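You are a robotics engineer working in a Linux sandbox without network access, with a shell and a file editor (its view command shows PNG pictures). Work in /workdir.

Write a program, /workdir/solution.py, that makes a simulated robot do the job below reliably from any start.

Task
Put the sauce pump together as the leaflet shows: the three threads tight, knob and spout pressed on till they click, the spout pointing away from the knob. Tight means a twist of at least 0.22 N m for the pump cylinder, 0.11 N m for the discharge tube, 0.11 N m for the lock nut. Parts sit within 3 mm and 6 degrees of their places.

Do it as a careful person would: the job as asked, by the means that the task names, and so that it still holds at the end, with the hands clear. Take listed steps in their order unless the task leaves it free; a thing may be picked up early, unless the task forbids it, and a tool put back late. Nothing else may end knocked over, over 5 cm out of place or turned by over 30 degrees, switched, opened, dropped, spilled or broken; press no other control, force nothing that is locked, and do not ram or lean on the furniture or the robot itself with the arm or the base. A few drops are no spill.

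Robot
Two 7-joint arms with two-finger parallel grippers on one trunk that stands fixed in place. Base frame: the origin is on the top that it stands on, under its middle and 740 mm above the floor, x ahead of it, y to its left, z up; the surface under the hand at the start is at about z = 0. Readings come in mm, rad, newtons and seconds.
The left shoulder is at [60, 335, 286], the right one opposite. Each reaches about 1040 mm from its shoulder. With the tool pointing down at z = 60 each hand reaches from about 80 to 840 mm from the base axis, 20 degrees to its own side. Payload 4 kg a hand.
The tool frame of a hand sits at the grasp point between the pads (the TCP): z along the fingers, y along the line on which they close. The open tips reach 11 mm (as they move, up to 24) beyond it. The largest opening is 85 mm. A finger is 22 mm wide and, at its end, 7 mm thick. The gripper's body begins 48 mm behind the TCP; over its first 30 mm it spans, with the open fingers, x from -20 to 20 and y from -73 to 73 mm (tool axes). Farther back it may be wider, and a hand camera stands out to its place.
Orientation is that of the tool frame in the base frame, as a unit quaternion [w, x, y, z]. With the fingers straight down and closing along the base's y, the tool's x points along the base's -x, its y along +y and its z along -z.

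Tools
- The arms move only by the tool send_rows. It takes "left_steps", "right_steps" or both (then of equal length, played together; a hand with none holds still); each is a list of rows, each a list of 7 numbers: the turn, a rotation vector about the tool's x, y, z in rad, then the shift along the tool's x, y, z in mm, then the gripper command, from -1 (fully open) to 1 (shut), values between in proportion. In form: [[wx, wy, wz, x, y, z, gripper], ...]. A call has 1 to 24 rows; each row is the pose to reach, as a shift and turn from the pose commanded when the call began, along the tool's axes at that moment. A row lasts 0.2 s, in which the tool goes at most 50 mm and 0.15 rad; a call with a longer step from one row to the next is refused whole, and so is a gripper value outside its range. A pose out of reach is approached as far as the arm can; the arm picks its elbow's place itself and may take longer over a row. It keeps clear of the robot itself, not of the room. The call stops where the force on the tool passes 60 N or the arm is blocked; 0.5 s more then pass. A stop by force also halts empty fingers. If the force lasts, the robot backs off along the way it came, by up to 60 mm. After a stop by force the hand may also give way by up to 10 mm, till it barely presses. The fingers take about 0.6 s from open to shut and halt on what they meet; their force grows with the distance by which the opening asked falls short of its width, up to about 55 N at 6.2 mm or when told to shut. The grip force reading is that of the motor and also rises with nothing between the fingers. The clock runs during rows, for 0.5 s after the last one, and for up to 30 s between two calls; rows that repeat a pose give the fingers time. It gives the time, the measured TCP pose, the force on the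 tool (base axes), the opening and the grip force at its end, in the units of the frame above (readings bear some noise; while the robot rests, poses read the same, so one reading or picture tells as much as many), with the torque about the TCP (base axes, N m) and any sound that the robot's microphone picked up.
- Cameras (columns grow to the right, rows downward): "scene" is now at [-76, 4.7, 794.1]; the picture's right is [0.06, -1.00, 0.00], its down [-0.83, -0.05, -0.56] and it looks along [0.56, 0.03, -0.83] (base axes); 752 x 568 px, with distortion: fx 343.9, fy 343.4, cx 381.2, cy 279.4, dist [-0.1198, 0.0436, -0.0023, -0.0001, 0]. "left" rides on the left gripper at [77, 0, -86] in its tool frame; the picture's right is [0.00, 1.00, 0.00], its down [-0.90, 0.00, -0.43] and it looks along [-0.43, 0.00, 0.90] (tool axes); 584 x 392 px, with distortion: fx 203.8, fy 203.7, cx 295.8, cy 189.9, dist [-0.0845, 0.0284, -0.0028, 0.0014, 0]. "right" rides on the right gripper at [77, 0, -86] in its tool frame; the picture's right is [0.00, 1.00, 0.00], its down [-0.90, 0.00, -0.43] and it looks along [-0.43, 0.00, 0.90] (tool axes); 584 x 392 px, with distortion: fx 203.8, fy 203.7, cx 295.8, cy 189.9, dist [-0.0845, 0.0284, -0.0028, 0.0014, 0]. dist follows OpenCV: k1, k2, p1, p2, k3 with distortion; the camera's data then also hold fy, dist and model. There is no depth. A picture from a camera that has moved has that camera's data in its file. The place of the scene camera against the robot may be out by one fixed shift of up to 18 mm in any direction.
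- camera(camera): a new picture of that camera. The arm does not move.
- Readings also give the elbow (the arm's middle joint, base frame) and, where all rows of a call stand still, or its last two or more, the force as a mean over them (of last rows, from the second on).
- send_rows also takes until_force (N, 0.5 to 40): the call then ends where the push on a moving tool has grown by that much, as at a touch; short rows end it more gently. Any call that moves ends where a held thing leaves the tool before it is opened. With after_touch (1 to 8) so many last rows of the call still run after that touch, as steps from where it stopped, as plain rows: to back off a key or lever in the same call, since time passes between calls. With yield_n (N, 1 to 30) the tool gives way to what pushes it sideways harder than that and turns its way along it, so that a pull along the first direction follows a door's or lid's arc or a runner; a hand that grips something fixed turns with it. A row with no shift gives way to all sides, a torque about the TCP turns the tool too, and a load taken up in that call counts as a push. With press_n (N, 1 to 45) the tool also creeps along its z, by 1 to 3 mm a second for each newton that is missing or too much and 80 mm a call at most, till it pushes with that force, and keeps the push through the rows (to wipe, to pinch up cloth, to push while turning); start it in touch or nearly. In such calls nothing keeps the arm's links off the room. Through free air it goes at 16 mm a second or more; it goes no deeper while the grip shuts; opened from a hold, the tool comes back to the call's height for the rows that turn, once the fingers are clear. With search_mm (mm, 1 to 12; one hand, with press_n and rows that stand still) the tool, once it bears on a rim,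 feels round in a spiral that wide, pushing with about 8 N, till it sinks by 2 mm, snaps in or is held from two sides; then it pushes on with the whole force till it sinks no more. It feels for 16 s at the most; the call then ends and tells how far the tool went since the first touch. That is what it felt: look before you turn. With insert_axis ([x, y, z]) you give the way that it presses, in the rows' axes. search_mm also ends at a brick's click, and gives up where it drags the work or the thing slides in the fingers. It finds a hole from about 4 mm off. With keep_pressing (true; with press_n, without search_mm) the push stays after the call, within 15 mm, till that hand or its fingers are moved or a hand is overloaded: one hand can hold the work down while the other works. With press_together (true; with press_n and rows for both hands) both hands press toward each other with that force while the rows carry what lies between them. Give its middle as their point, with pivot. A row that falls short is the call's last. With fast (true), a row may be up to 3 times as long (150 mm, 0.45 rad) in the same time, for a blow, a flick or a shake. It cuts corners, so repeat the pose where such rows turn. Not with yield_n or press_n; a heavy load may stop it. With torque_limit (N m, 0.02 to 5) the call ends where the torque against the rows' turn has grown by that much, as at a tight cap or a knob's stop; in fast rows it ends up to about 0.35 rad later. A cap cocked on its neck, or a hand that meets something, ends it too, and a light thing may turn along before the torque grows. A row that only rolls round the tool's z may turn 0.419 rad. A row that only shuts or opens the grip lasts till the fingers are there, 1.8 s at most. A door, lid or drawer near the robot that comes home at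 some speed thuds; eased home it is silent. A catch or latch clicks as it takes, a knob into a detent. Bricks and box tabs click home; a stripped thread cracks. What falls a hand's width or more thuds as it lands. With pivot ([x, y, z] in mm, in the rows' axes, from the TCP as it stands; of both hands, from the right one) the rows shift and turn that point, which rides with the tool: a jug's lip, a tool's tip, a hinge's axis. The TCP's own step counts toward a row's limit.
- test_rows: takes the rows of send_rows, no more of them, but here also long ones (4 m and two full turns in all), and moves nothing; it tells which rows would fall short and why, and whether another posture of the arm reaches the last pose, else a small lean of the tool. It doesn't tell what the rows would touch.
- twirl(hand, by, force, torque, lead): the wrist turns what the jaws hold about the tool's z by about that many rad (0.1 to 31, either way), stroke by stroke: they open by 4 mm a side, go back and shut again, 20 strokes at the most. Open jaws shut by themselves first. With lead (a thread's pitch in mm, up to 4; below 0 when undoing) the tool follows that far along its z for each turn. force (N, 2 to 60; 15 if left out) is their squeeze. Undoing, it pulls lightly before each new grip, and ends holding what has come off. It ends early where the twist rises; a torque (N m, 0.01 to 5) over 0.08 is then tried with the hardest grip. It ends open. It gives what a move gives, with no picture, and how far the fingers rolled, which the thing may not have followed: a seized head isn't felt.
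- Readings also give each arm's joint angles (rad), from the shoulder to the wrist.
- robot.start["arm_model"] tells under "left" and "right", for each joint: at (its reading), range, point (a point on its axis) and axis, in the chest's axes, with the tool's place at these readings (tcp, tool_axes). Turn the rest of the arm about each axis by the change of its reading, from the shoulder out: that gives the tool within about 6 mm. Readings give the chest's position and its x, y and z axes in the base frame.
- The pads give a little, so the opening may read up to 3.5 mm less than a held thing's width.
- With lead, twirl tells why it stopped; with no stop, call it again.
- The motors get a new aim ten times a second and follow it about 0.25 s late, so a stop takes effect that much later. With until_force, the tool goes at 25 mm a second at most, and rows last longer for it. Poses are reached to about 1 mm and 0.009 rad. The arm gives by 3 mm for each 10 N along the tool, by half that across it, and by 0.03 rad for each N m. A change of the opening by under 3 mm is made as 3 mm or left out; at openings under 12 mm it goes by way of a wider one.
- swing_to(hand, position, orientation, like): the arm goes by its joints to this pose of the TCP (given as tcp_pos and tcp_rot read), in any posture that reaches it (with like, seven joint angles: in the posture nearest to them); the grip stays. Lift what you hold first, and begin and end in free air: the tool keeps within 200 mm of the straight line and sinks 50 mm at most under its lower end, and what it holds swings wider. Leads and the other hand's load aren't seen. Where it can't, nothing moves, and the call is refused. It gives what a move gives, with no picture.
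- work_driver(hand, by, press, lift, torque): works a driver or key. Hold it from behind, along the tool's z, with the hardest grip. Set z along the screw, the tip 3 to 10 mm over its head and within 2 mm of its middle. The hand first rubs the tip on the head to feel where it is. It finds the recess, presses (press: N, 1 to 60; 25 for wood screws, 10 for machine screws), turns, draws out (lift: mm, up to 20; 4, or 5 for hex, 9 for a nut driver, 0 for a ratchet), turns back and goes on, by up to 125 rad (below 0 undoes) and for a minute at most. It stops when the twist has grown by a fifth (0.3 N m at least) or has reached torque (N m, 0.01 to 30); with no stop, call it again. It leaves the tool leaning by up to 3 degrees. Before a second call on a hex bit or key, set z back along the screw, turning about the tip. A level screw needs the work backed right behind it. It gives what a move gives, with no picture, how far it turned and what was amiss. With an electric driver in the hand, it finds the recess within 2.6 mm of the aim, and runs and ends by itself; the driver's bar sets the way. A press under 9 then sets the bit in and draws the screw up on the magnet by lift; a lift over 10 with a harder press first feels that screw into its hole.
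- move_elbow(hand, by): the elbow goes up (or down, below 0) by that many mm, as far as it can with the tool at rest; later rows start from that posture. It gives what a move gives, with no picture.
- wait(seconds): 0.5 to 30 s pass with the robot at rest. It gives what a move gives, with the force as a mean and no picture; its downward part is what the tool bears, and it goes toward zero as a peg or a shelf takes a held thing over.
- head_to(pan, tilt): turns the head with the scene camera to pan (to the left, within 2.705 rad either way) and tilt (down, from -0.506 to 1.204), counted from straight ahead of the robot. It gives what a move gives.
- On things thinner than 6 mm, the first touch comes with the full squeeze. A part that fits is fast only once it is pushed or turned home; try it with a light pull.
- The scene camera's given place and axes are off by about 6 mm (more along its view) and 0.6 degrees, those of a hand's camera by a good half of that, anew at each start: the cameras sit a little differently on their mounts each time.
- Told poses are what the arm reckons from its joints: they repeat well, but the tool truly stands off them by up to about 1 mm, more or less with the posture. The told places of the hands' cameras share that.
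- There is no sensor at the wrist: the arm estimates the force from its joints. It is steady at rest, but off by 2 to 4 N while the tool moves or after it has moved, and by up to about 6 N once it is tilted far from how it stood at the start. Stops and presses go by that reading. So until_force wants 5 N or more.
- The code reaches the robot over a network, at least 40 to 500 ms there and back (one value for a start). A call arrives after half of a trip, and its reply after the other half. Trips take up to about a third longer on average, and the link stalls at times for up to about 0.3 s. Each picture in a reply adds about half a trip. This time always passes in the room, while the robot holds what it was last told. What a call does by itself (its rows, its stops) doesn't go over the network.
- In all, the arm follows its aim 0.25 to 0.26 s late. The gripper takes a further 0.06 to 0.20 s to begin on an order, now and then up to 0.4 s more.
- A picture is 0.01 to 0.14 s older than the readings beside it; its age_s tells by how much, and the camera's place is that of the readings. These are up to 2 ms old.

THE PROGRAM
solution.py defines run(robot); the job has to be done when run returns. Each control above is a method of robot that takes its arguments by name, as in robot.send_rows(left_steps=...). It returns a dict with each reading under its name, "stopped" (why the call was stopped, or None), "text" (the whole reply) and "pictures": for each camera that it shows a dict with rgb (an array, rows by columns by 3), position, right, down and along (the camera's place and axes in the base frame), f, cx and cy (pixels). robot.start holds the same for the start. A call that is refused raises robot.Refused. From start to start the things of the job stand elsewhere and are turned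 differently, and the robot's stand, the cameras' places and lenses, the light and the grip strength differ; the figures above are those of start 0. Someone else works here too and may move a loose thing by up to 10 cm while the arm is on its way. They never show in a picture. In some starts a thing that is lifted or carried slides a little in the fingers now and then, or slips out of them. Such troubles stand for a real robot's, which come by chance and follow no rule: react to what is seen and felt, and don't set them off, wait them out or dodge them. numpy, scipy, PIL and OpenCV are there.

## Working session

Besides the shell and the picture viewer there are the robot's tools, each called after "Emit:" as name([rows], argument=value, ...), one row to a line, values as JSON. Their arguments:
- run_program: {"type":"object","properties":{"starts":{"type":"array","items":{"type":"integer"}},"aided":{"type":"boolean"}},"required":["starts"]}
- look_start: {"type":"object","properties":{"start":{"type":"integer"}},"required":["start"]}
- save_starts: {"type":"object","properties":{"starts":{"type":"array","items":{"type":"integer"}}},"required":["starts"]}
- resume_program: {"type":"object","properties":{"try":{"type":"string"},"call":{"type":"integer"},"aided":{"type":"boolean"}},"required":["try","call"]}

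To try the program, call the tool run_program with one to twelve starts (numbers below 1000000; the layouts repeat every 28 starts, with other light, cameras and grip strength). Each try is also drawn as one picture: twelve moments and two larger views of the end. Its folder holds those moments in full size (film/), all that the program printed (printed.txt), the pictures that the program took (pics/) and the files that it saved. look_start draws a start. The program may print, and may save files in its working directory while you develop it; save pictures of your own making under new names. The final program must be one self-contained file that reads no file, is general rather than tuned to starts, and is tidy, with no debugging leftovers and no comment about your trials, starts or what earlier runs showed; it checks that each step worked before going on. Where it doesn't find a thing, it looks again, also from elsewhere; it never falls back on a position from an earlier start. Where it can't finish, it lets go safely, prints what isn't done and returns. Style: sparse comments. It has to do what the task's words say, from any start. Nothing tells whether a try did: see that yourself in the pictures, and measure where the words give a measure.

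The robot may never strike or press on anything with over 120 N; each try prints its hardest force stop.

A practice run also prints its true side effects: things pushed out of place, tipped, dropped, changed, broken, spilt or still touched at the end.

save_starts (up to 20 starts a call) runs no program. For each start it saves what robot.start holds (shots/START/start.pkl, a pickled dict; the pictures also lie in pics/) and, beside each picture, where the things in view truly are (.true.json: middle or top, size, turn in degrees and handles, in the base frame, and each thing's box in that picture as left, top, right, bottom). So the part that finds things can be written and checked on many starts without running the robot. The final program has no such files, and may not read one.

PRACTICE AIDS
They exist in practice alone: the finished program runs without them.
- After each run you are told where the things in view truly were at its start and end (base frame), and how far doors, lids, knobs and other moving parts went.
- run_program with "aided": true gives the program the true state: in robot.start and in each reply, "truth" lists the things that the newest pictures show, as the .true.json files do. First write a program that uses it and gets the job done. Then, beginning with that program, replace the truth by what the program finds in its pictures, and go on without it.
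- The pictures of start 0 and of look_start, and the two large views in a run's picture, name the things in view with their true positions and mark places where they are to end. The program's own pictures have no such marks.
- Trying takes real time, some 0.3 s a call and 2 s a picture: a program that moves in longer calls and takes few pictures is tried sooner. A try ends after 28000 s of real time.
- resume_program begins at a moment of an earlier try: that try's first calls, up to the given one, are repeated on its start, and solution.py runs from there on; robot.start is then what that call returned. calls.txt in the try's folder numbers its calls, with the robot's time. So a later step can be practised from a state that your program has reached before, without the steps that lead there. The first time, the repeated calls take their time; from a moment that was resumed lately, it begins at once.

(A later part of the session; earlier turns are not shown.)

```bash
cd /workdir && cat src/g_parts.py src/i_bench.py
```

```text
BOARD_TOP, BODY_TOP = 12.0, 26.0
BOARD_MIDDLE, BOARD_HALF = np.array([0.0, -45.0]), np.array([290.0, 140.0])
BIG_PORT, SMALL_PORT = -24.0, 38.0
SPINS = np.arange(16) * np.pi / 8
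PEGS = [(250, -50, 3, 21), (125, -50, 5.2, 21), (210, 30, 5.2, 27), (150, 35, 9.2, 23), (-200, -120, 3, 21),
        (-195, -50, 4.6, 25), (0, -105, 6.5, 15), (-60, -105, 7.5, 15), (-240, 35, 20, 22), (-130, -105, 16, 25),
        (60, -105, 4, 25), (-258.3, -120, 4, 25), (-258.3, -55, 4, 25), (165, -135, 18, 20), (245, -135, 18, 20)]


def ring(bore, radius, height):
    return lathe((bore, 0), (radius, 0), (radius, height), (bore, height))


BOARD = block((*BOARD_MIDDLE, BOARD_TOP / 2), (*BOARD_HALF, BOARD_TOP / 2), 12)
BODY = (block((0, 0, 18.8), (56.1, 27.1, 6.8))
        + lathe((15.3, BODY_TOP), (15.3, 38), (9.5, 38)).moved(pose((BIG_PORT, 0, 0)))
        + lathe((10.3, BODY_TOP), (10.3, 38), (8, 38)).moved(pose((SMALL_PORT, 0, 0))))
LEAFLET = (block((0, 0, 148.5), (210, 1.5, 148.5), 15).moved(pose((0, -95, 1), rot(-0.47 * EX)))
           + block((0, 0, 1), (210, 96, 1), 15))


def grasp(centre, width, depth, pitch=0.0, side=1, azimuth=0.0):
    """The tool in a part's frame: leaning by pitch from the part's top, the tips `depth` past the centre."""
    z = -np.cos(pitch) * UP - np.sin(pitch) * heading(azimuth)
    y = side * heading(azimuth + np.pi / 2)
    return pose(centre + z * (depth - finger_reach(width)), np.column_stack([np.cross(y, z), y, z]))


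class Part:
    """A part of the pump. Its frame stands on the middle of its lower end, as it is mounted.

    grips: height, radius and tip depths of each place that the fingers can take; the first one serves to mount it.
    tilts: the angles of its axis at which it can rest. leans: those of the hand when it is mounted.
    usual: how well it matches a picture of itself. marked: which of its solids bear the colour.
    """

    def __init__(self, name, shape, colour, grips, tilts=(0,), leans=(0,), home=None, squeeze=7.0, layer="tones",
                 usual=0.6, marked=slice(None)):
        self.name, self.shape, self.colour, self.grips = name, shape, colour, grips
        self.tilts, self.leans, self.home = np.radians(tilts), np.radians(leans), home and pose(home)
        self.squeeze, self.layer, self.usual, self.marked = squeeze, layer, usual, marked
        self.round, self.spins, self.T, self.seat = bool(grips), SPINS, None, None
        self.skin = skin(shape.solids)
        self.middle = (self.skin.min(axis=0) + self.skin.max(axis=0)) / 2
        self.size = np.linalg.norm(self.skin - self.middle, axis=1).max()
        self.height = self.skin[:, 2].max()

    @cached_property
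    def core(self):
        """Points just under its coloured surface."""
        sizes = [(s.T, s.half + s.margin) for s in self.shape.solids[self.marked]]
        return thinned(skin([Solid(T, np.maximum(half - 3, 0.45 * half)) for T, half in sizes]), 24)

    @property
    def centre(self):
        return apply(self.T, self.middle)

    def solids(self, T=None):
        return [s.moved(self.T if T is None else T) for s in self.shape.solids]

    def grasps(self, mounting):
        """Each way to hold it: the tool's pose in its frame, the width held and a cost."""
        pitches = self.leans if mounting else np.radians(np.arange(0, 181, 15))
        return [(grasp(z * UP, 2 * radius, depth, pitch, side) @ pose(aside * EX), 2 * radius,
                 0.5 * k + 0.4 * j + 2.0 * pitch * mounting + 0.25 * abs(aside))
                for k, (z, radius, depths) in enumerate(self.grips[:1] if mounting else self.grips)
                for j, depth in enumerate(depths) for pitch in pitches for side in (1, -1)
                for aside in ((0, 6, -6) if self.size < 25 and not (mounting and len(self.tilts) > 1) else (0,))]

    def rests(self):
        return [rot(EY * tilt) for tilt in self.tilts]


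class Ball(Part):
    def __init__(self, name, radius, colour):
        super().__init__(name, ball(radius), colour, [(radius, radius, (4.0, 2.0))], leans=(0, 20, 40), squeeze=3.0)
        self.shape.solids = [Solid(pose(UP * radius), (0, 0), radius)]
        self.middle, self.size, self.height = UP * radius, radius, 2 * radius
        self.skin = self.middle + radius * np.vstack([np.eye(3), -np.eye(3)])


class Seal(Part):
    """A soft ring: it buckles in any but the lightest grip, and holds best by its flats."""

    def __init__(self):
        super().__init__("seal", ring(16.8, 22.5, 5), "red", [(2.5, 22.5, (5.5,))], home=(-130, -105, 20), squeeze=1.9)
        self.home, self.spins = self.home @ roll(np.radians(15)), np.radians(np.arange(0, 360, 30))


class Plate(Part):
    def __init__(self):
        shape = block((0, 0, 2.5), (60, 28, 2.5))
        for u, radius in ((BIG_PORT, 10.3), (SMALL_PORT, 7.1)):
            shape += hole((u, 0, 5), radius)
        super().__init__("bridge plate", shape, "black", [], home=(205, -135, 21))

    def grasps(self, mounting):
        return [(grasp(np.array([u, 0, 2.5]), 56, depth, pitch, side), 56.0, 0.1 * abs(u - 20) + 0.2 * (7 - depth) + 2 * abs(pitch))
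                for u in (20, 30) for depth in (7, 1.5) for pitch in (0, 0.3, -0.3) for side in (1, -1)]


class Spout(Part):
    def __init__(self):
        shape = lathe((6.4, 0), (10.8, 0), (10.8, 15.3), (10.8, 20.2), (6.3, 24.3)) + pipe(
            [(0, 0, 24.3), (0, 0, 34.5), (2.3, 0, 39.8), (7.5, 0, 42), (45, 0, 42.6), (51.6, 0, 39.7), (62, 0, 24.8)], 5.9)
        super().__init__("spout", shape, "red", [])

    def grasps(self, mounting):
        ways = [(grasp(z * UP, 21.6, depth, pitch, side, azimuth), 21.6, 1.5 * abs(pitch - 0.8) + 0.1 * (9 - depth))
                for z in (10,) for depth in (9, 6) for pitch in np.radians((30, 40, 50, 60, 70, 80, 90))
                for azimuth in (np.pi / 2, -np.pi / 2) for side in (1, -1)]
        if mounting:
            return ways
        along = pose((26, 0, 42.3), rot(EY * np.pi / 2))
        return ways + [(along @ grasp(np.zeros(3), 11.8, depth, pitch, side, azimuth), 11.8, 0.5)
                       for depth in (6, 3.5) for pitch in np.radians((45, 70, 90, 110, 135))
                       for azimuth in (np.pi / 2, -np.pi / 2) for side in (1, -1)]

    def rests(self):
        return [rot(EX * np.radians(tilt)) for tilt in (102, -102, 80, -80)]


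def thinned(items, count):
    return items[np.random.default_rng(0).permutation(len(items))[:count]]


def skin(solids):
    """Points spread over the outside of the solids."""
    points = []
    for s in solids:
        spans = [np.linspace(-h, h, 2 + int(h / 6)) for h in s.half]
        if len(spans) == 2:
            angles = np.linspace(0, 2 * np.pi, 4 * (2 + int(s.half[0] / 10)), endpoint=False)
            local = [s.half[0] * heading(a) + z * UP for a in angles for z in spans[1]]
        else:
            local = lattice(*spans, 0)[:, :3]
        points.append(apply(s.T, local))
    return np.vstack(points)


def kit():
    """The parts in the leaflet's order."""
    cylinder = lathe((16.5, 0), (19.6, 0), (19.6, 2.4), (20.7, 2.4), (20.7, 15.4), (20.3, 15.4), (20.3, 84.6), (16.5, 84.6))
    tube = lathe((11.3, 0), (14.6, 0), (14.6, 17.5), (7.5, 24), (7.5, 74.5), (11.7, 74.5), (11.7, 90.5), (5.7, 90.5),
                 (5.7, 135), (3.7, 135))
    plunger = lathe((0, 0), (16.1, 0), (16.1, 14.5), (3.9, 14.5), (3.9, 168.5), (0, 168.5))
    bush = lathe((4.2, 0), (9.2, 0), (9.2, 5.2), (14, 5.2), (14, 15), (4.2, 15))
    knob = lathe((4.5, 0), (10.5, 0), (10.5, 12), (18.8, 24.7), (13.2, 31.2), (0, 31.2))
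    collars = [Part(f"{which} collar", ring(4.4, 11.3, 10), "blue", [(5, 11.3, (4, 2))], (0, 90), (0, 15, 30),
                    home=(-258.3, v, 17), squeeze=4.0) for which, v in (("first", -55), ("second", -120))]
    return [
        Part("body", BODY, "steel", [], usual=0.5, marked=slice(1)),
        Ball("white ball", 8.0, "white"),
        Ball("blue ball", 6.5, "blue"),
        Seal(),
        Part("cylinder", cylinder, "steel", [(68, 20.3, (10, 14)), (50, 20.3, (12, 8))], (0, 90, 180)),
        Part("discharge tube", tube, "steel", [(82.5, 11.7, (7.5, 5)), (60, 7.5, (8, 5)), (112, 5.7, (7, 4))], (0, 92.3, 84),
             usual=0.42),
        Part("plunger", plunger, "white", [(150, 3.9, (10,)), (60, 3.9, (7, 4)), (90, 3.9, (6, 3))], (0, 94.5),
             usual=0.4, marked=slice(1)),
        Plate(),
        Part("lock nut", ring(6.9, 13.6, 12), "brass", [(6, 13.6, (4.5, 2.5))], (0, 45, 90)),
        Part("guide bush", bush, "white", [(10.1, 14, (4, 2))], (0, 45, 90, 135, 180), (0, 15, 30), squeeze=4.0),
        *collars,
        Part("spring", ring(7, 9, 50), "wire", [(36, 9, (7, 4)), (25, 9, (7, 4)), (14, 9, (7, 4))], (0, 90), squeeze=3.0,
             layer="grain", usual=0.38),
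        Part("washer", ring(4.6, 11.9, 5), "red", [(2.5, 11.9, (5,))], leans=(0, 15, 30), home=(60, -105, 21), squeeze=4.0),
        Part("knob", knob, "black", [(24.7, 18.8, (9, 5)), (6, 10.5, (4,))], (0, 70, 180)),
        Spout()]
TABLE = Solid(pose((500, 0, -50)), (2000, 2000, 50))
POSTS = [Solid(pose((60, y, 150)), (60, 190)) for y in (-335, 335)] + [Solid(pose((-60, 0, 400)), (70, 50, 450))]
TOOL_DOWN = axes_from(-UP, -EX)
PARKING = {"left": pose((300, 450, 350), TOOL_DOWN), "right": pose((420, -520, 380), TOOL_DOWN)}
SURVEY = {"right": [(-330, 60, 305, 0.0), (-340, -80, 305, -0.8), (-200, -100, 305, -1.6), (-130, 70, 305, -0.8)],
          "left": [(60, 40, 400, 3.1), (230, 70, 305, 3.1), (230, -120, 305, 2.3), (30, -150, 305, 1.6),
                   (40, 70, 305, 1.6), (-130, 0, 305, 2.3)]}
ALIKE = 0.55


class Bench:
    """The robot, and what it knows of the things before it."""

    def __init__(self, robot):
        self.robot, self.state, self.heard = robot, robot.start, []
        self.arms = {name: Arm(self, name) for name in HANDS}
        self.parts = {part.name: part for part in kit()}
        self.body = self.parts["body"]
        self.body.seat = np.eye(4)
        self.board, self.fixtures, self.mistaken, self.failures, self.moved = None, [], [], {}, {}

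    def surfaces(self):
        return [TABLE, BOARD.solids[0].moved(self.board)]

    def things(self, *without):
        return self.fixtures + [solid for part in self.parts.values() if part.T is not None and part not in without
                                for solid in part.solids()]

    def solids(self, *without):
        return self.surfaces() + self.things(*without)

    def loose(self):
        held = [arm.part for arm in self.arms.values()]
        return [part for part in self.parts.values() if part.seat is None and part not in held]

    def make_way(self, arm, solids=None):
        """Parks the other arm."""
        for other in self.arms.values():
            if other is not arm and gap(other.T, PARKING[other.name])[0] > 30:
                other.travel(PARKING[other.name], solids or self.solids())

    def unknown_room(self):
        """Where things may be, as long as they haven't been seen."""
        return [TABLE, *POSTS, Solid(self.board @ pose((0, -40, 90)), (420, 200, 85)),
                Solid(self.board @ pose((0, 330, 135)), (380, 115, 135))]

    def view_from_above(self, arm, place, roll, solids):
        """A picture from a place over the board, or from as near to it as the arm gets."""
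        eye, down = apply(self.board, place), rot(UP * roll) @ -self.board[:3, 1]
        inward = unit((arm.kin.points[1] - eye) * (1, 1, 0))
        poses = np.array([arm.camera_pose(eye + back * inward, eye + back * inward - UP + 0.2 * d, d)
                          for back in range(0, 181, 30) for d in (rot(UP * turn) @ down for turn in (0, 0.8, -0.8))])
        costs = arm.effort(poses, solids) + 0.2 * np.arange(len(poses))
        costs[clearance(carried(arm.body(), poses), solids) < 8] = np.inf
        for k in [k for k in np.argsort(costs) if np.isfinite(costs[k])][:3]:
            try:
                arm.travel(poses[k], solids)
                return [arm.picture()]
            except Trouble:
                continue
        return []

    def survey(self, solids, aside=0.0):
        views = []
        for name, places in SURVEY.items():
            arm = self.arms[name]
            self.make_way(arm, solids)
            arm.grip(FULLY_OPEN)
            for u, v, z, roll in places:
                views += self.view_from_above(arm, (u + aside, v + aside, z), roll, solids)
        return views

    def scene(self):
        return View(self.robot.camera(camera="scene")["pictures"]["scene"])

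    def get_bearings(self):
        """Finds the board, the leaflet and the parts, and learns how the cameras sit on the hands."""
        for arm in self.arms.values():
            arm.move(shifted(arm.T, UP * max(1.0, 360 - arm.T[2, 3])))
        for arm in self.arms.values():
            arm.travel(PARKING[arm.name], [Solid(pose((500, 0, 0)), (2000, 2000, 280))])
        overview = self.scene()
        self.board = find_board(overview)
        for tilt in (1.15, 0.8):
            if self.board is None:
                self.robot.head_to(pan=0.0, tilt=tilt)
                overview = self.scene()
                self.board = find_board(overview)
        if self.board is None:
            raise Trouble("the board is not to be seen")
        views = self.survey(self.unknown_room())
        homed = [part for part in self.parts.values() if part.home is not None]
        scenery = sum((part.shape.moved(part.home) for part in homed), BOARD + BODY)
        turned = self.board @ pose((*2 * BOARD_MIDDLE, 0), rot(UP * np.pi))
        self.board, _ = max((fit(scenery, T, views, freedom((16, 16, 0), (0, 0, 0.02))) for T in (self.board, turned)),
                            key=lambda f: f[1])
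        self.board, support = adjust(scenery, self.board, views, 8.0)
        if support < 0.3:
            raise Trouble("the board does not look as it should")
        leaflet, support = find_leaflet(overview, self.board, views)
        stand = LEAFLET.solids + [Solid(pose((0, 40, 80)), (170, 55, 80))]
        self.body.T = self.board
        self.fixtures = POSTS + [
            Solid(self.board @ pose((u, v, top / 2)), (radius, top / 2)) for u, v, radius, top in PEGS] + (
            [s.moved(leaflet, 0.5) for s in stand] if support > 0.2 else self.unknown_room()[-1:])
        for part in homed:
            T, likeness = settle_on(part, self.board @ part.home, views, POSTS, 1.0, self.board)
            part.T = T if likeness > ALIKE else None
        self.search(views, (-540, -290), (480, 250))
        for arm in reversed(self.arms.values()):
            self.make_way(arm)
            views += self.study(arm, self.over_body(arm), self.board[:3, 3] + 30 * UP)
        self.board, _ = adjust(scenery, self.board, views, 3.0, self.things(self.body, *homed)[len(self.fixtures):])
        self.body.T = self.board

    def over_body(self, arm):
        poses = np.array([self.board @ pose(UP * z, rot(UP * turn) @ TOOL_DOWN)
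                          for z in (100, 150, 220) for turn in np.arange(0, 6.2, np.pi / 4)])
        costs = arm.effort(poses, self.solids()) + poses[:, 2, 3] / 50
        costs[clearance(carried(arm.body(), poses), self.solids()) < 15] = np.inf
        return poses[np.argmin(costs)]

    def search(self, views, low, high):
        """Looks for all missing parts within a rectangle on the board's axes."""
        missing = [part for part in self.loose() if part.T is None]
        known = self.things()
        maps = Search(views, self.board, known, low, high)
        finds = [(*settle_on(part, T, views, known, 3.5, self.board), part) for part in missing for T in maps.proposals(part, 4)]
        for T, likeness, part in sorted(finds, key=lambda f: -f[1]):
            centre = apply(T, part.middle)
            if part.T is not None or likeness < 0.4 or any(p is part and norm(c - centre) < 8 for p, c in self.mistaken):
                continue
            if likeness < 0.9:
                T, likeness = polish(part, (T, likeness), views, known, 8, self.board)
            if likeness > ALIKE and not self.occupied(part, T):
                part.T = T

    def occupied(self, part, T):
        points = apply(T, thinned(skin([Solid(s.T, 0.5 * s.half) for s in part.shape.solids]), 60))
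        inside = [solid.distance(points) < 1 for solid in self.things(part)]
        return np.any(inside, axis=0).mean() > 0.15

    def search_around(self, views, point, reach=150):
        middle = apply(inverse(self.board), point)[:2]
        self.search(views, middle - reach, middle + reach)

    def locate(self, part, near=None):
        """Makes sure that the part's place is known, looking again and from elsewhere if need be."""
        if part.T is None and near is not None:
            arm = min(self.arms.values(), key=lambda a: norm(a.kin.points[1] - near))
            self.make_way(arm)
            arm.grip(FULLY_OPEN)
            u, v, _ = apply(inverse(self.board), near)
            views = [view for du, dv in ((-70, 0), (70, 0), (0, -70))
                     for view in self.view_from_above(arm, (u + du, min(v, 90) + dv, 310), SURVEY[arm.name][1][3], self.solids())]
            self.search_around(views, near, 240)
        for aside in (0.0, -50.0):
            if part.T is None:
                views = self.survey(self.solids(), aside)
                self.recheck(views)
                self.search(views, (-620, -330), (560, 330))
                self.mistaken = []
        if part.T is None:
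            raise Trouble(f"the {part.name} is not to be found")

    def recheck(self, views, *without):
        """Forgets the places of loose parts that are plainly no longer there. Gives those places."""
        gone = []
        for part in self.loose():
            if part.T is not None and part not in without:
                others, points = self.things(part), apply(part.T, part.core)
                clear = [v for v in views if norm(v.eye - part.centre) < 380 and v.sees(points, others, 25).mean() > 0.8]
                if clear and settle_on(part, part.T, clear, others, 2.0, self.board)[1] < 0.4:
                    gone.append(part.centre)
                    part.T = None
        return gone

    def study(self, arm, T, point, onward=(), aside=0.0):
        """Two pictures of a point: one with the tool turned about it, and one from near T."""
        solids, views = self.solids(), []
        for turns, beyond in (((1.57, -1.57, 1.1, -1.1, 0.6, -0.6), ()), ((0.0,), onward)):
            choices = [(turn, lift, share) for turn in turns for lift in (0, 25, 60, 110) for share in (1, 0)]
            poses = np.array([motion(np.r_[0, 0, lift, 0, 0, turn], point) @ T @ pose(-EX * aside * share)
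                              for turn, lift, share in choices])
            costs = arm.effort(poses, solids) + [1.2 * abs(abs(turn) - 1.57) + lift / 50 - share for turn, lift, share in choices]
            room = clearance(carried(arm.body(), poses), solids)
            costs += np.where(room > min(8.0, room.max() - 1), 0, np.inf)
            eyes = (poses @ arm.mount)[:, :3, 3]
            costs += [3 * any(s.hides(point[None], eye, 0)[0] and s.distance(point) > 1 for s in solids) for eye in eyes]
            for k in [k for k in np.argsort(costs) if np.isfinite(costs[k])][:2]:
                try:
                    arm.travel(poses[k], solids, beyond)
                except Trouble:
                    continue
                views.append(arm.picture())
                break
        return views
```

```bash
cd /workdir && cat exp/dev.py exp/x1.py lg.sh; cat src/c_collide.py
```

```text
import pickle,time,os,glob,json,traceback,functools,sys
np.set_printoptions(suppress=True,precision=2,linewidth=200)
LOG=open('log.txt','a',buffering=1)
CALLS=[0]; THUMBS=[]; BENCH=[None]
def log(*a): print(f"[{BENCH[0].state['clock']:.0f}s c{CALLS[0]}]",*a,file=LOG)
class Spy:
    def __init__(s,r): s.r=r; s.start=r.start; s.Refused=r.Refused
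    def __getattr__(s,n):
        f=getattr(s.r,n)
        def g(**k):
            CALLS[0]+=1
            try: r=f(**k)
            except s.Refused as e: log('REFUSED',n,e); raise
            if n!='camera':
                extra=[l for l in r['text'].splitlines() if not re.match(r'(clock|left_|right_|chest|head|left joints|right joints)',l) and l.strip()]
                extra=[l for l in extra if 'as was asked' not in l and 'amount asked' not in l]
                if extra or n not in('send_rows','move_elbow'): log('  >',n,{a:b for a,b in k.items() if 'steps' not in a and a not in('position','orientation','like')},' | '.join(extra).replace('the commanded pose','').replace(' is now the measured one','')[:300].split('now lies')[0])
            return r
        return g
def thumb(view,items,c,text,half=45,solids=()):
    x,y=np.clip(np.int32(view.project(np.array(c,float))),0,[583,391]); x0,y0=x-half,y-half; sc=240/(2*half)
    im=cv2.copyMakeBorder(view.rgb[...,::-1],300,300,300,300,0)[y0+300:y0+300+2*half,x0+300:x0+300+2*half]
    im=cv2.resize(im,(240,240),interpolation=cv2.INTER_CUBIC)
    for k,(shape,T) in enumerate(items):
        p,_,_=shape.edges(apply(inverse(T),view.eye)); p=apply(T,p)
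        for uv in view.project(p[view.sees(p,solids)]) if len(p) else ():
            cv2.circle(im,tuple(np.int32(((uv-(x0,y0)+.5)*sc-.5)*8)),7,((0,255,0),(255,0,255),(255,255,0))[k%3],-1,cv2.LINE_AA,3)
    text=f'{len(THUMBS)} {text}'
    cv2.putText(im,text,(2,13),0,.45,(0,0,0),3); cv2.putText(im,text,(2,13),0,.45,(255,255,255),1)
    os.makedirs('th',exist_ok=True); cv2.imwrite(f'th/{len(THUMBS):03d}.jpg',im); THUMBS.append(text); return len(THUMBS)-1
def half_for(view,part,T): return int(np.clip(1.15*part.size*204/norm(view.eye-apply(T,part.middle))+12,35,150))
def inB(T,p=(0,0,0)): return apply(inverse(BENCH[0].board)@T,p).round(1)
def tilt(T): return round(float(np.degrees(np.arccos(np.clip(T[2,2],-1,1)))),1)
def after(cls,name):
    def deco(h):
        f=getattr(cls,name)
        @functools.wraps(f)
        def g(s,*a,**k):
            t=time.process_time()
            try: r=f(s,*a,**k)
            except (Trouble,Dropped) as e: log('  !',name,e); raise
            h(s,r,time.process_time()-t,*a,**k); return r
        setattr(cls,name,g)
    return deco
@after(Bench,'search')
def _(s,r,t,views,*a): log(f'search {t:.1f}s',len(views),'views; missing',[p.name for p in s.loose() if p.T is None])
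@after(Bench,'get_bearings')
def _(s,r,t):
    log(f'bearings {t:.1f}s',s.board[:3,3],[(a.correction[:3,3]) for a in s.arms.values()])
    log('  ',' | '.join(f'{p.name} {inB(p.T,p.middle).round().astype(int)} t{tilt(p.T):.0f}' for p in s.parts.values() if p.T is not None))
@after(Bench,'recheck')
def _(s,r,t,*a):
    if r: log('GONE',[apply(inverse(s.board),c).round() for c in r],[p.name for p in s.loose() if p.T is None])
@after(Handler,'next_move')
def _(s,r,t,part,seat):
    (arm,way,T,end),final=r; G=T@way[0]; E=end@way[0]
    log(f'plan {part.name} {t:.1f}s',arm.name,'final' if final else f'to {inB(end)} t{tilt(end)}','w',way[1],'pitch',round(180-tilt(way[0])),'tool tilt',round(180-tilt(G)),'->',round(180-tilt(E)),'from',inB(T,part.middle),'t',tilt(T))
@after(Handler,'examine')
def _(s,r,t,part,views):
    k=[thumb(v,[(part.shape,part.T)],part.centre,part.name,half_for(v,part,part.T)) for v in views]
    log(f'examine {part.name} {t:.1f}s',r,inB(part.T,part.middle),'t',tilt(part.T),'like %.2f'%settle_on(part,part.T,views,s.things(part),1.,s.board)[1],'th',k)
@after(Handler,'take')
def _(s,r,t,arm,part,way):
    if r: log('taken',part.name,'width %.1f/%.1f now %.1f'%(arm.gripped,way[1],arm.width),'grip',s.state[arm.name+'_gripper_force'])
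_mh=Handler.measure_held
def mh(s,arm,views):
    h=arm.held; r=_mh(s,arm,views); p=arm.part; v=views[-1].in_hand()
    k=thumb(v,[(p.shape,arm.held)],apply(arm.held,p.middle),'held '+p.name,half_for(v,p,arm.held))
    log('held',p.name,'%.2f'%r,'d',apply(arm.held,p.middle)-apply(h,p.middle),np.degrees(rotvec(arm.held[:3,:3]@h[:3,:3].T)).round(1),'end',arm.held[:3,3],'th',k); return r
Handler.measure_held=mh
import types
_m=sys.modules['solmod']=types.ModuleType('solmod')
for _c in (Arm,Part,Ball,Seal,Plate,Spout,Solid,Shape,Kinematics,View): _c.__module__='solmod'; setattr(_m,_c.__name__,_c)
def save(s,tag):
    d={k:v for k,v in s.__dict__.items() if k!='robot'}; r=s.robot; d['state']={k:v for k,v in s.state.items() if k!='pictures'}
    for a in s.arms.values(): a.robot=a.rig=None
    pickle.dump((d,CALLS[0],s.state['clock']),open(f'ck_{CALLS[0]}.pkl','wb'))
    for a in s.arms.values(): a.robot,a.rig=r,s
    log('=== checkpoint',tag)
VIEWS=[]
_pic=Arm.picture
def pic(arm):
    v=_pic(arm); os.makedirs('vw',exist_ok=True); d={k:x for k,x in v.__dict__.items() if k not in('arm','rgb')}; d['png']=cv2.imencode('.png',v.rgb)[1]; d['hand']=arm.name
    pickle.dump(d,open(f'vw/{CALLS[0]}.pkl','wb')); return v
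Arm.picture=pic
def begin(robot,cls):
    r=Spy(robot)
    if 'arm_model' in robot.start and robot.start['clock']==0:
        s=BENCH[0]=cls(r); return s,True
    st=os.getcwd().split('start')[-1]; C=[]
    for f in sorted(glob.glob(f'/workdir/runs/*_start{st}/ck_*.pkl'))[::-1][:60]:
        try: d,c,clock=pickle.load(open(f,'rb'))
        except Exception: continue
        C.append((abs(clock-robot.start['clock'])+sum(norm(np.subtract(d['state'][h+'_tcp_pos'],robot.start[h+'_tcp_pos'])) for h in HANDS),f))
    d,c,clock=pickle.load(open(min(C)[1],'rb')); print('checkpoint',min(C))
    s=BENCH[0]=cls.__new__(cls); s.__dict__.update(d); s.robot=r; s.state=robot.start; CALLS[0]=c
    for a in s.arms.values(): a.robot,a.rig=r,s
    for p in kit():
        q=s.parts[p.name]; q.__class__=p.__class__; q.__dict__.update({k:v for k,v in p.__dict__.items() if k not in('T','seat')})
    return s,False
def truth(s,cam,*names):
    T=s.robot.camera(camera=cam).get('truth') or []
    return [(t['name'][-8:],apply(inverse(s.board),t['centre']).round(1).tolist(),t['yaw'],t['tilt'],t['foot_top_z']) for t in T if t['name'] in names]
_send=Arm.send
def send(arm,goals,**o):
    r=_send(arm,goals,**o)
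    if 'press_n' in o: log('   press rows',len(goals),'z %.1f yaw %.0f'%(arm.T[2,3],np.degrees(np.arctan2(arm.T[1,0],arm.T[0,0]))),'F',arm.force,'M',arm.reading('torque'),'w',arm.width,'STOP' if r else '')
    return r
Arm.send=send
TN={'white ball':'large valve ball','blue ball':'small valve ball','seal':'cylinder seal','cylinder':'pump cylinder','first collar':'gauging collar','second collar':'gauging collar','spring':'return spring','washer':'spring washer','knob':'pump knob','spout':'pump spout'}
AIDED=[False]
def tr(s,arm,*parts): return truth(s,arm.name,*[TN.get(n,n) for n in parts]) if AIDED[0] else ''
def st(s,arm,tag='',*more):
    log(tag,'tcp',inB(arm.T),'yaw %.1f t%.1f'%(np.degrees(np.arctan2(arm.T[1,0],arm.T[0,0])),180-tilt(arm.T)),'F',arm.force,'w',arm.width,*more)
@after(Assembler,'sight_pump')
def _(s,r,t,V):
    shape=sum((q.shape.moved(q.seat) for q in s.mounted()),Shape()); top=apply(s.body.T,(0,0,max(q.seat[2,3]+q.height for q in s.mounted())*.7))
    log(f'pump {t:.1f}s',round(r,2),inB(s.body.T),np.degrees(rotvec((inverse(s.board)@s.body.T)[:3,:3]))[2].round(1),[thumb(v,[(shape,s.body.T)],top,'pump',90) for v in V])
@after(Assembler,'sight_rod')
def _(s,r,t,V):
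    R,sup=r; log('rod',round(sup,2),apply(inverse(s.body.T)@R,(0,0,168.5)),tilt(R),[thumb(v,[(s.parts['plunger'].shape,R)],apply(R,(0,0,160)),'rod',35) for v in V])
_mv=Arm.move
def mv(arm,*g,**o):
    r=_mv(arm,*g,**o)
    if o.get('until_force')==6.0 and arm.part: log('   down: end',apply(inverse(arm.rig.body.T),(arm.T@arm.held)[:3,3]).round(1),'F',arm.force,'STOP' if r else '',tr(arm.rig,arm,arm.part.name))
    return r
Arm.move=mv
@after(Assembler,'holds_fast')
def _(s,r,t,arm): log('   fast',r,np.array(s.pulled))
@after(Assembler,'insert')
def _(s,r,t,arm,*a): pass
@after(Assembler,'screw')
def _(s,r,t,*a): pass
@after(Assembler,'release')
def _(s,r,t,arm,*a): s.last=arm.name
@after(Assembler,'carry_out')
def _(s,r,t,name,*a):
    log(tr(s,s.arms[s.last],name,'pump body',*(['bridge plate','plunger'] if s.parts['bridge plate'].seat is not None else []))); save(s,name)
def run(robot):
    s,fresh=begin(robot,Assembler); P=s.parts; AIDED[0]='truth' in s.robot.camera(camera='left')
    try:
        if fresh: s.get_bearings(); save(s,'bearings')
        for name,*step in s.steps():
            if P[name].seat is None: s.carry_out(name,*step)
    except Exception: log(traceback.format_exc()); print(traceback.format_exc()[-300:])
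#!/bin/bash
cat runs/*$1/log.txt | sed -E 's/\.0([],) ])/\1/g; s/ +/ /g; s/np.float64//g' | cut -c1-${2:-230}
PALM = -48.0
CAMERA_AT = np.array([77.0, 0.0, -86.0])
CAMERA_AXES = axes_from([-0.4314, 0, 0.9022], EY)


def finger_reach(opening):
    """How far the finger tips stand beyond the TCP."""
    return 24.3 - 0.92 * (57.15 - np.sqrt(57.15**2 - (opening / 2 - 4.9) ** 2))


def lattice(xs, ys, zs, radius):
    return np.array([(x, y, z, radius) for x in xs for y in ys for z in zs], float)


def chain(a, b, radius, spacing=0.8):
    count = int(np.ceil(norm(np.subtract(b, a)) / (spacing * radius))) + 1
    return np.column_stack([np.linspace(a, b, count), np.full(count, radius)])


HAND_BODY = np.vstack([
    lattice((-10, 0, 10), (-24, -12, 0, 12, 24), (-58, -72, -88), 11),
    chain((0, 0, -120), (0, 0, -250), 41, 0.5), lattice((0,), (0,), (-275, -310), 56),
    lattice((-46,), (-9, 9), (-92, -110), 14), lattice((-28, 28), (-14, 14), (-108,), 13),
    lattice((78, 86), (-5, 5), (-97,), 17), chain((45, 0, -116), (68, 0, -104), 14),
    lattice((45, 68), (-34, -12, 12, 34), (-154,), 17)])


def hand_spheres(opening):
    """The hand as spheres (x, y, z, radius) in the tool frame."""
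    tip, y = finger_reach(opening), opening / 2
    knuckle = (62 + 0.04 * opening, -70 - 0.15 * opening)
    finger = np.vstack([
        lattice((-11, 0, 11), (y, y + 7), (tip,), 0),
        lattice((-7.5, 0, 7.5), (y + 3.5,), tip - np.arange(3.5, 36, 6), 3.5),
        lattice((-7, 0, 7), (y + 8,), tip - np.arange(13, 36, 7), 4),
        *[chain((x, y + 8, tip - 44), (x, 13, -78), 8, 1.2) for x in (-12, 0, 12)],
        *[chain((x, y + 21, tip - 43), (x, knuckle[0] - 6, knuckle[1]), 9, 1.2) for x in (-8, 8)],
        *[chain((x, knuckle[0] - 6, knuckle[1]), (x, 34, -88), 9, 1.2) for x in (-6, 6)]])
    return np.vstack([finger, finger * (1, -1, 1, 1), HAND_BODY])


def carried(spheres, poses):
    """Spheres of a rigid body at each of the poses: (poses, spheres, 4)."""
    centres = spheres[:, :3] @ poses[:, :3, :3].transpose(0, 2, 1) + poses[:, None, :3, 3]
    return np.concatenate([centres, np.broadcast_to(spheres[:, 3:], centres.shape[:2] + (1,))], 2)


class Solid:
    """A box (three half sizes) or an upright cylinder (radius and half height) round the origin of T."""

    def __init__(self, T, half, margin=0.0):
        self.T, self.half, self.margin = T, np.array(half, float), margin

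    def distance(self, points):
        p = np.abs((points - self.T[:3, 3]) @ self.T[:3, :3])
        if len(self.half) == 2:
            p = np.stack([np.hypot(p[..., 0], p[..., 1]), p[..., 2]], -1)
        p = p - self.half
        return np.linalg.norm(np.maximum(p, 0), axis=-1) + np.minimum(p.max(axis=-1), 0) - self.margin

    def moved(self, T, margin=0.0):
        return Solid(T @ self.T, self.half, self.margin + margin)

    def hides(self, points, eye, grow):
        """Which of the points it hides from the eye."""
        p, e = (points - self.T[:3, 3]) @ self.T[:3, :3], (eye - self.T[:3, 3]) @ self.T[:3, :3]
        d, half = e - p + 1e-9, self.half + grow
        flat = slice(0, 3) if len(half) == 3 else slice(2, 3)
        h = half if len(half) == 3 else half[1:]
        a, b = (-h - p[:, flat]) / d[:, flat], (h - p[:, flat]) / d[:, flat]
        enter, leave = np.minimum(a, b).max(axis=1), np.maximum(a, b).min(axis=1)
        if len(half) == 2:
            dd = (d[:, :2] ** 2).sum(1)
            nearest = -(p[:, :2] * d[:, :2]).sum(1) / dd
            inside = nearest**2 - ((p[:, :2] ** 2).sum(1) - half[0] ** 2) / dd
            span = np.where(inside > 0, np.sqrt(np.abs(inside)), -1.0)
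            enter, leave = np.maximum(enter, nearest - span), np.minimum(leave, nearest + span)
        return (leave > np.maximum(enter, 0)) & (enter < 1)


def bar(a, b, half_x, half_y):
    a, b = np.array(a, float), np.array(b, float)
    return Solid(pose((a + b) / 2, axes_from(b - a)), (half_x, half_y, norm(b - a) / 2))


def hand_solids(opening):
    """The parts of the hand that stand in a camera's way, in the tool frame."""
    tip, y = finger_reach(opening), opening / 2
    solids = [bar((0, 0, PALM), (0, 0, -100), 15, 38), Solid(pose((0, 0, -200)), (39, 100))]
    for s in (-1, 1):
        solids += [bar((0, s * (y + 3.5), tip), (0, s * (y + 3.5), tip - 38), 11, 3.5),
                   bar((0, s * (y + 9), tip - 9), (0, s * (y + 9), tip - 45), 9, 4),
                   bar((0, s * (y + 9), tip - 38), (0, s * 13, -84), 20, 8),
                   bar((0, s * (y + 4), tip - 43), (0, s * (y + 32), tip - 48), 15, 8),
                   bar((0, s * (y + 23), tip - 43), (0, s * (56 + 0.08 * opening), -85), 15, 10)]
    return solids


def clearance(spheres, solids, enough=40.0):
    """Least distance of each set of spheres from the solids, told up to `enough`."""
    least = np.full(len(spheres), enough)
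    low = (spheres[..., :3] - spheres[..., 3:]).min(axis=1)
    high = (spheres[..., :3] + spheres[..., 3:]).max(axis=1)
    for solid in solids:
        extent = np.abs(solid.T[:3, :3]) @ solid.half[[0, -2, -1]] + solid.margin + enough
        a, b = solid.T[:3, 3] - extent, solid.T[:3, 3] + extent
        near = np.flatnonzero((low < b).all(axis=1) & (high > a).all(axis=1) & (least > -5))
        if len(near):
            s = spheres[near]
            least[near] = np.minimum(least[near], (solid.distance(s[..., :3]) - s[..., 3]).min(axis=1))
    return least
```

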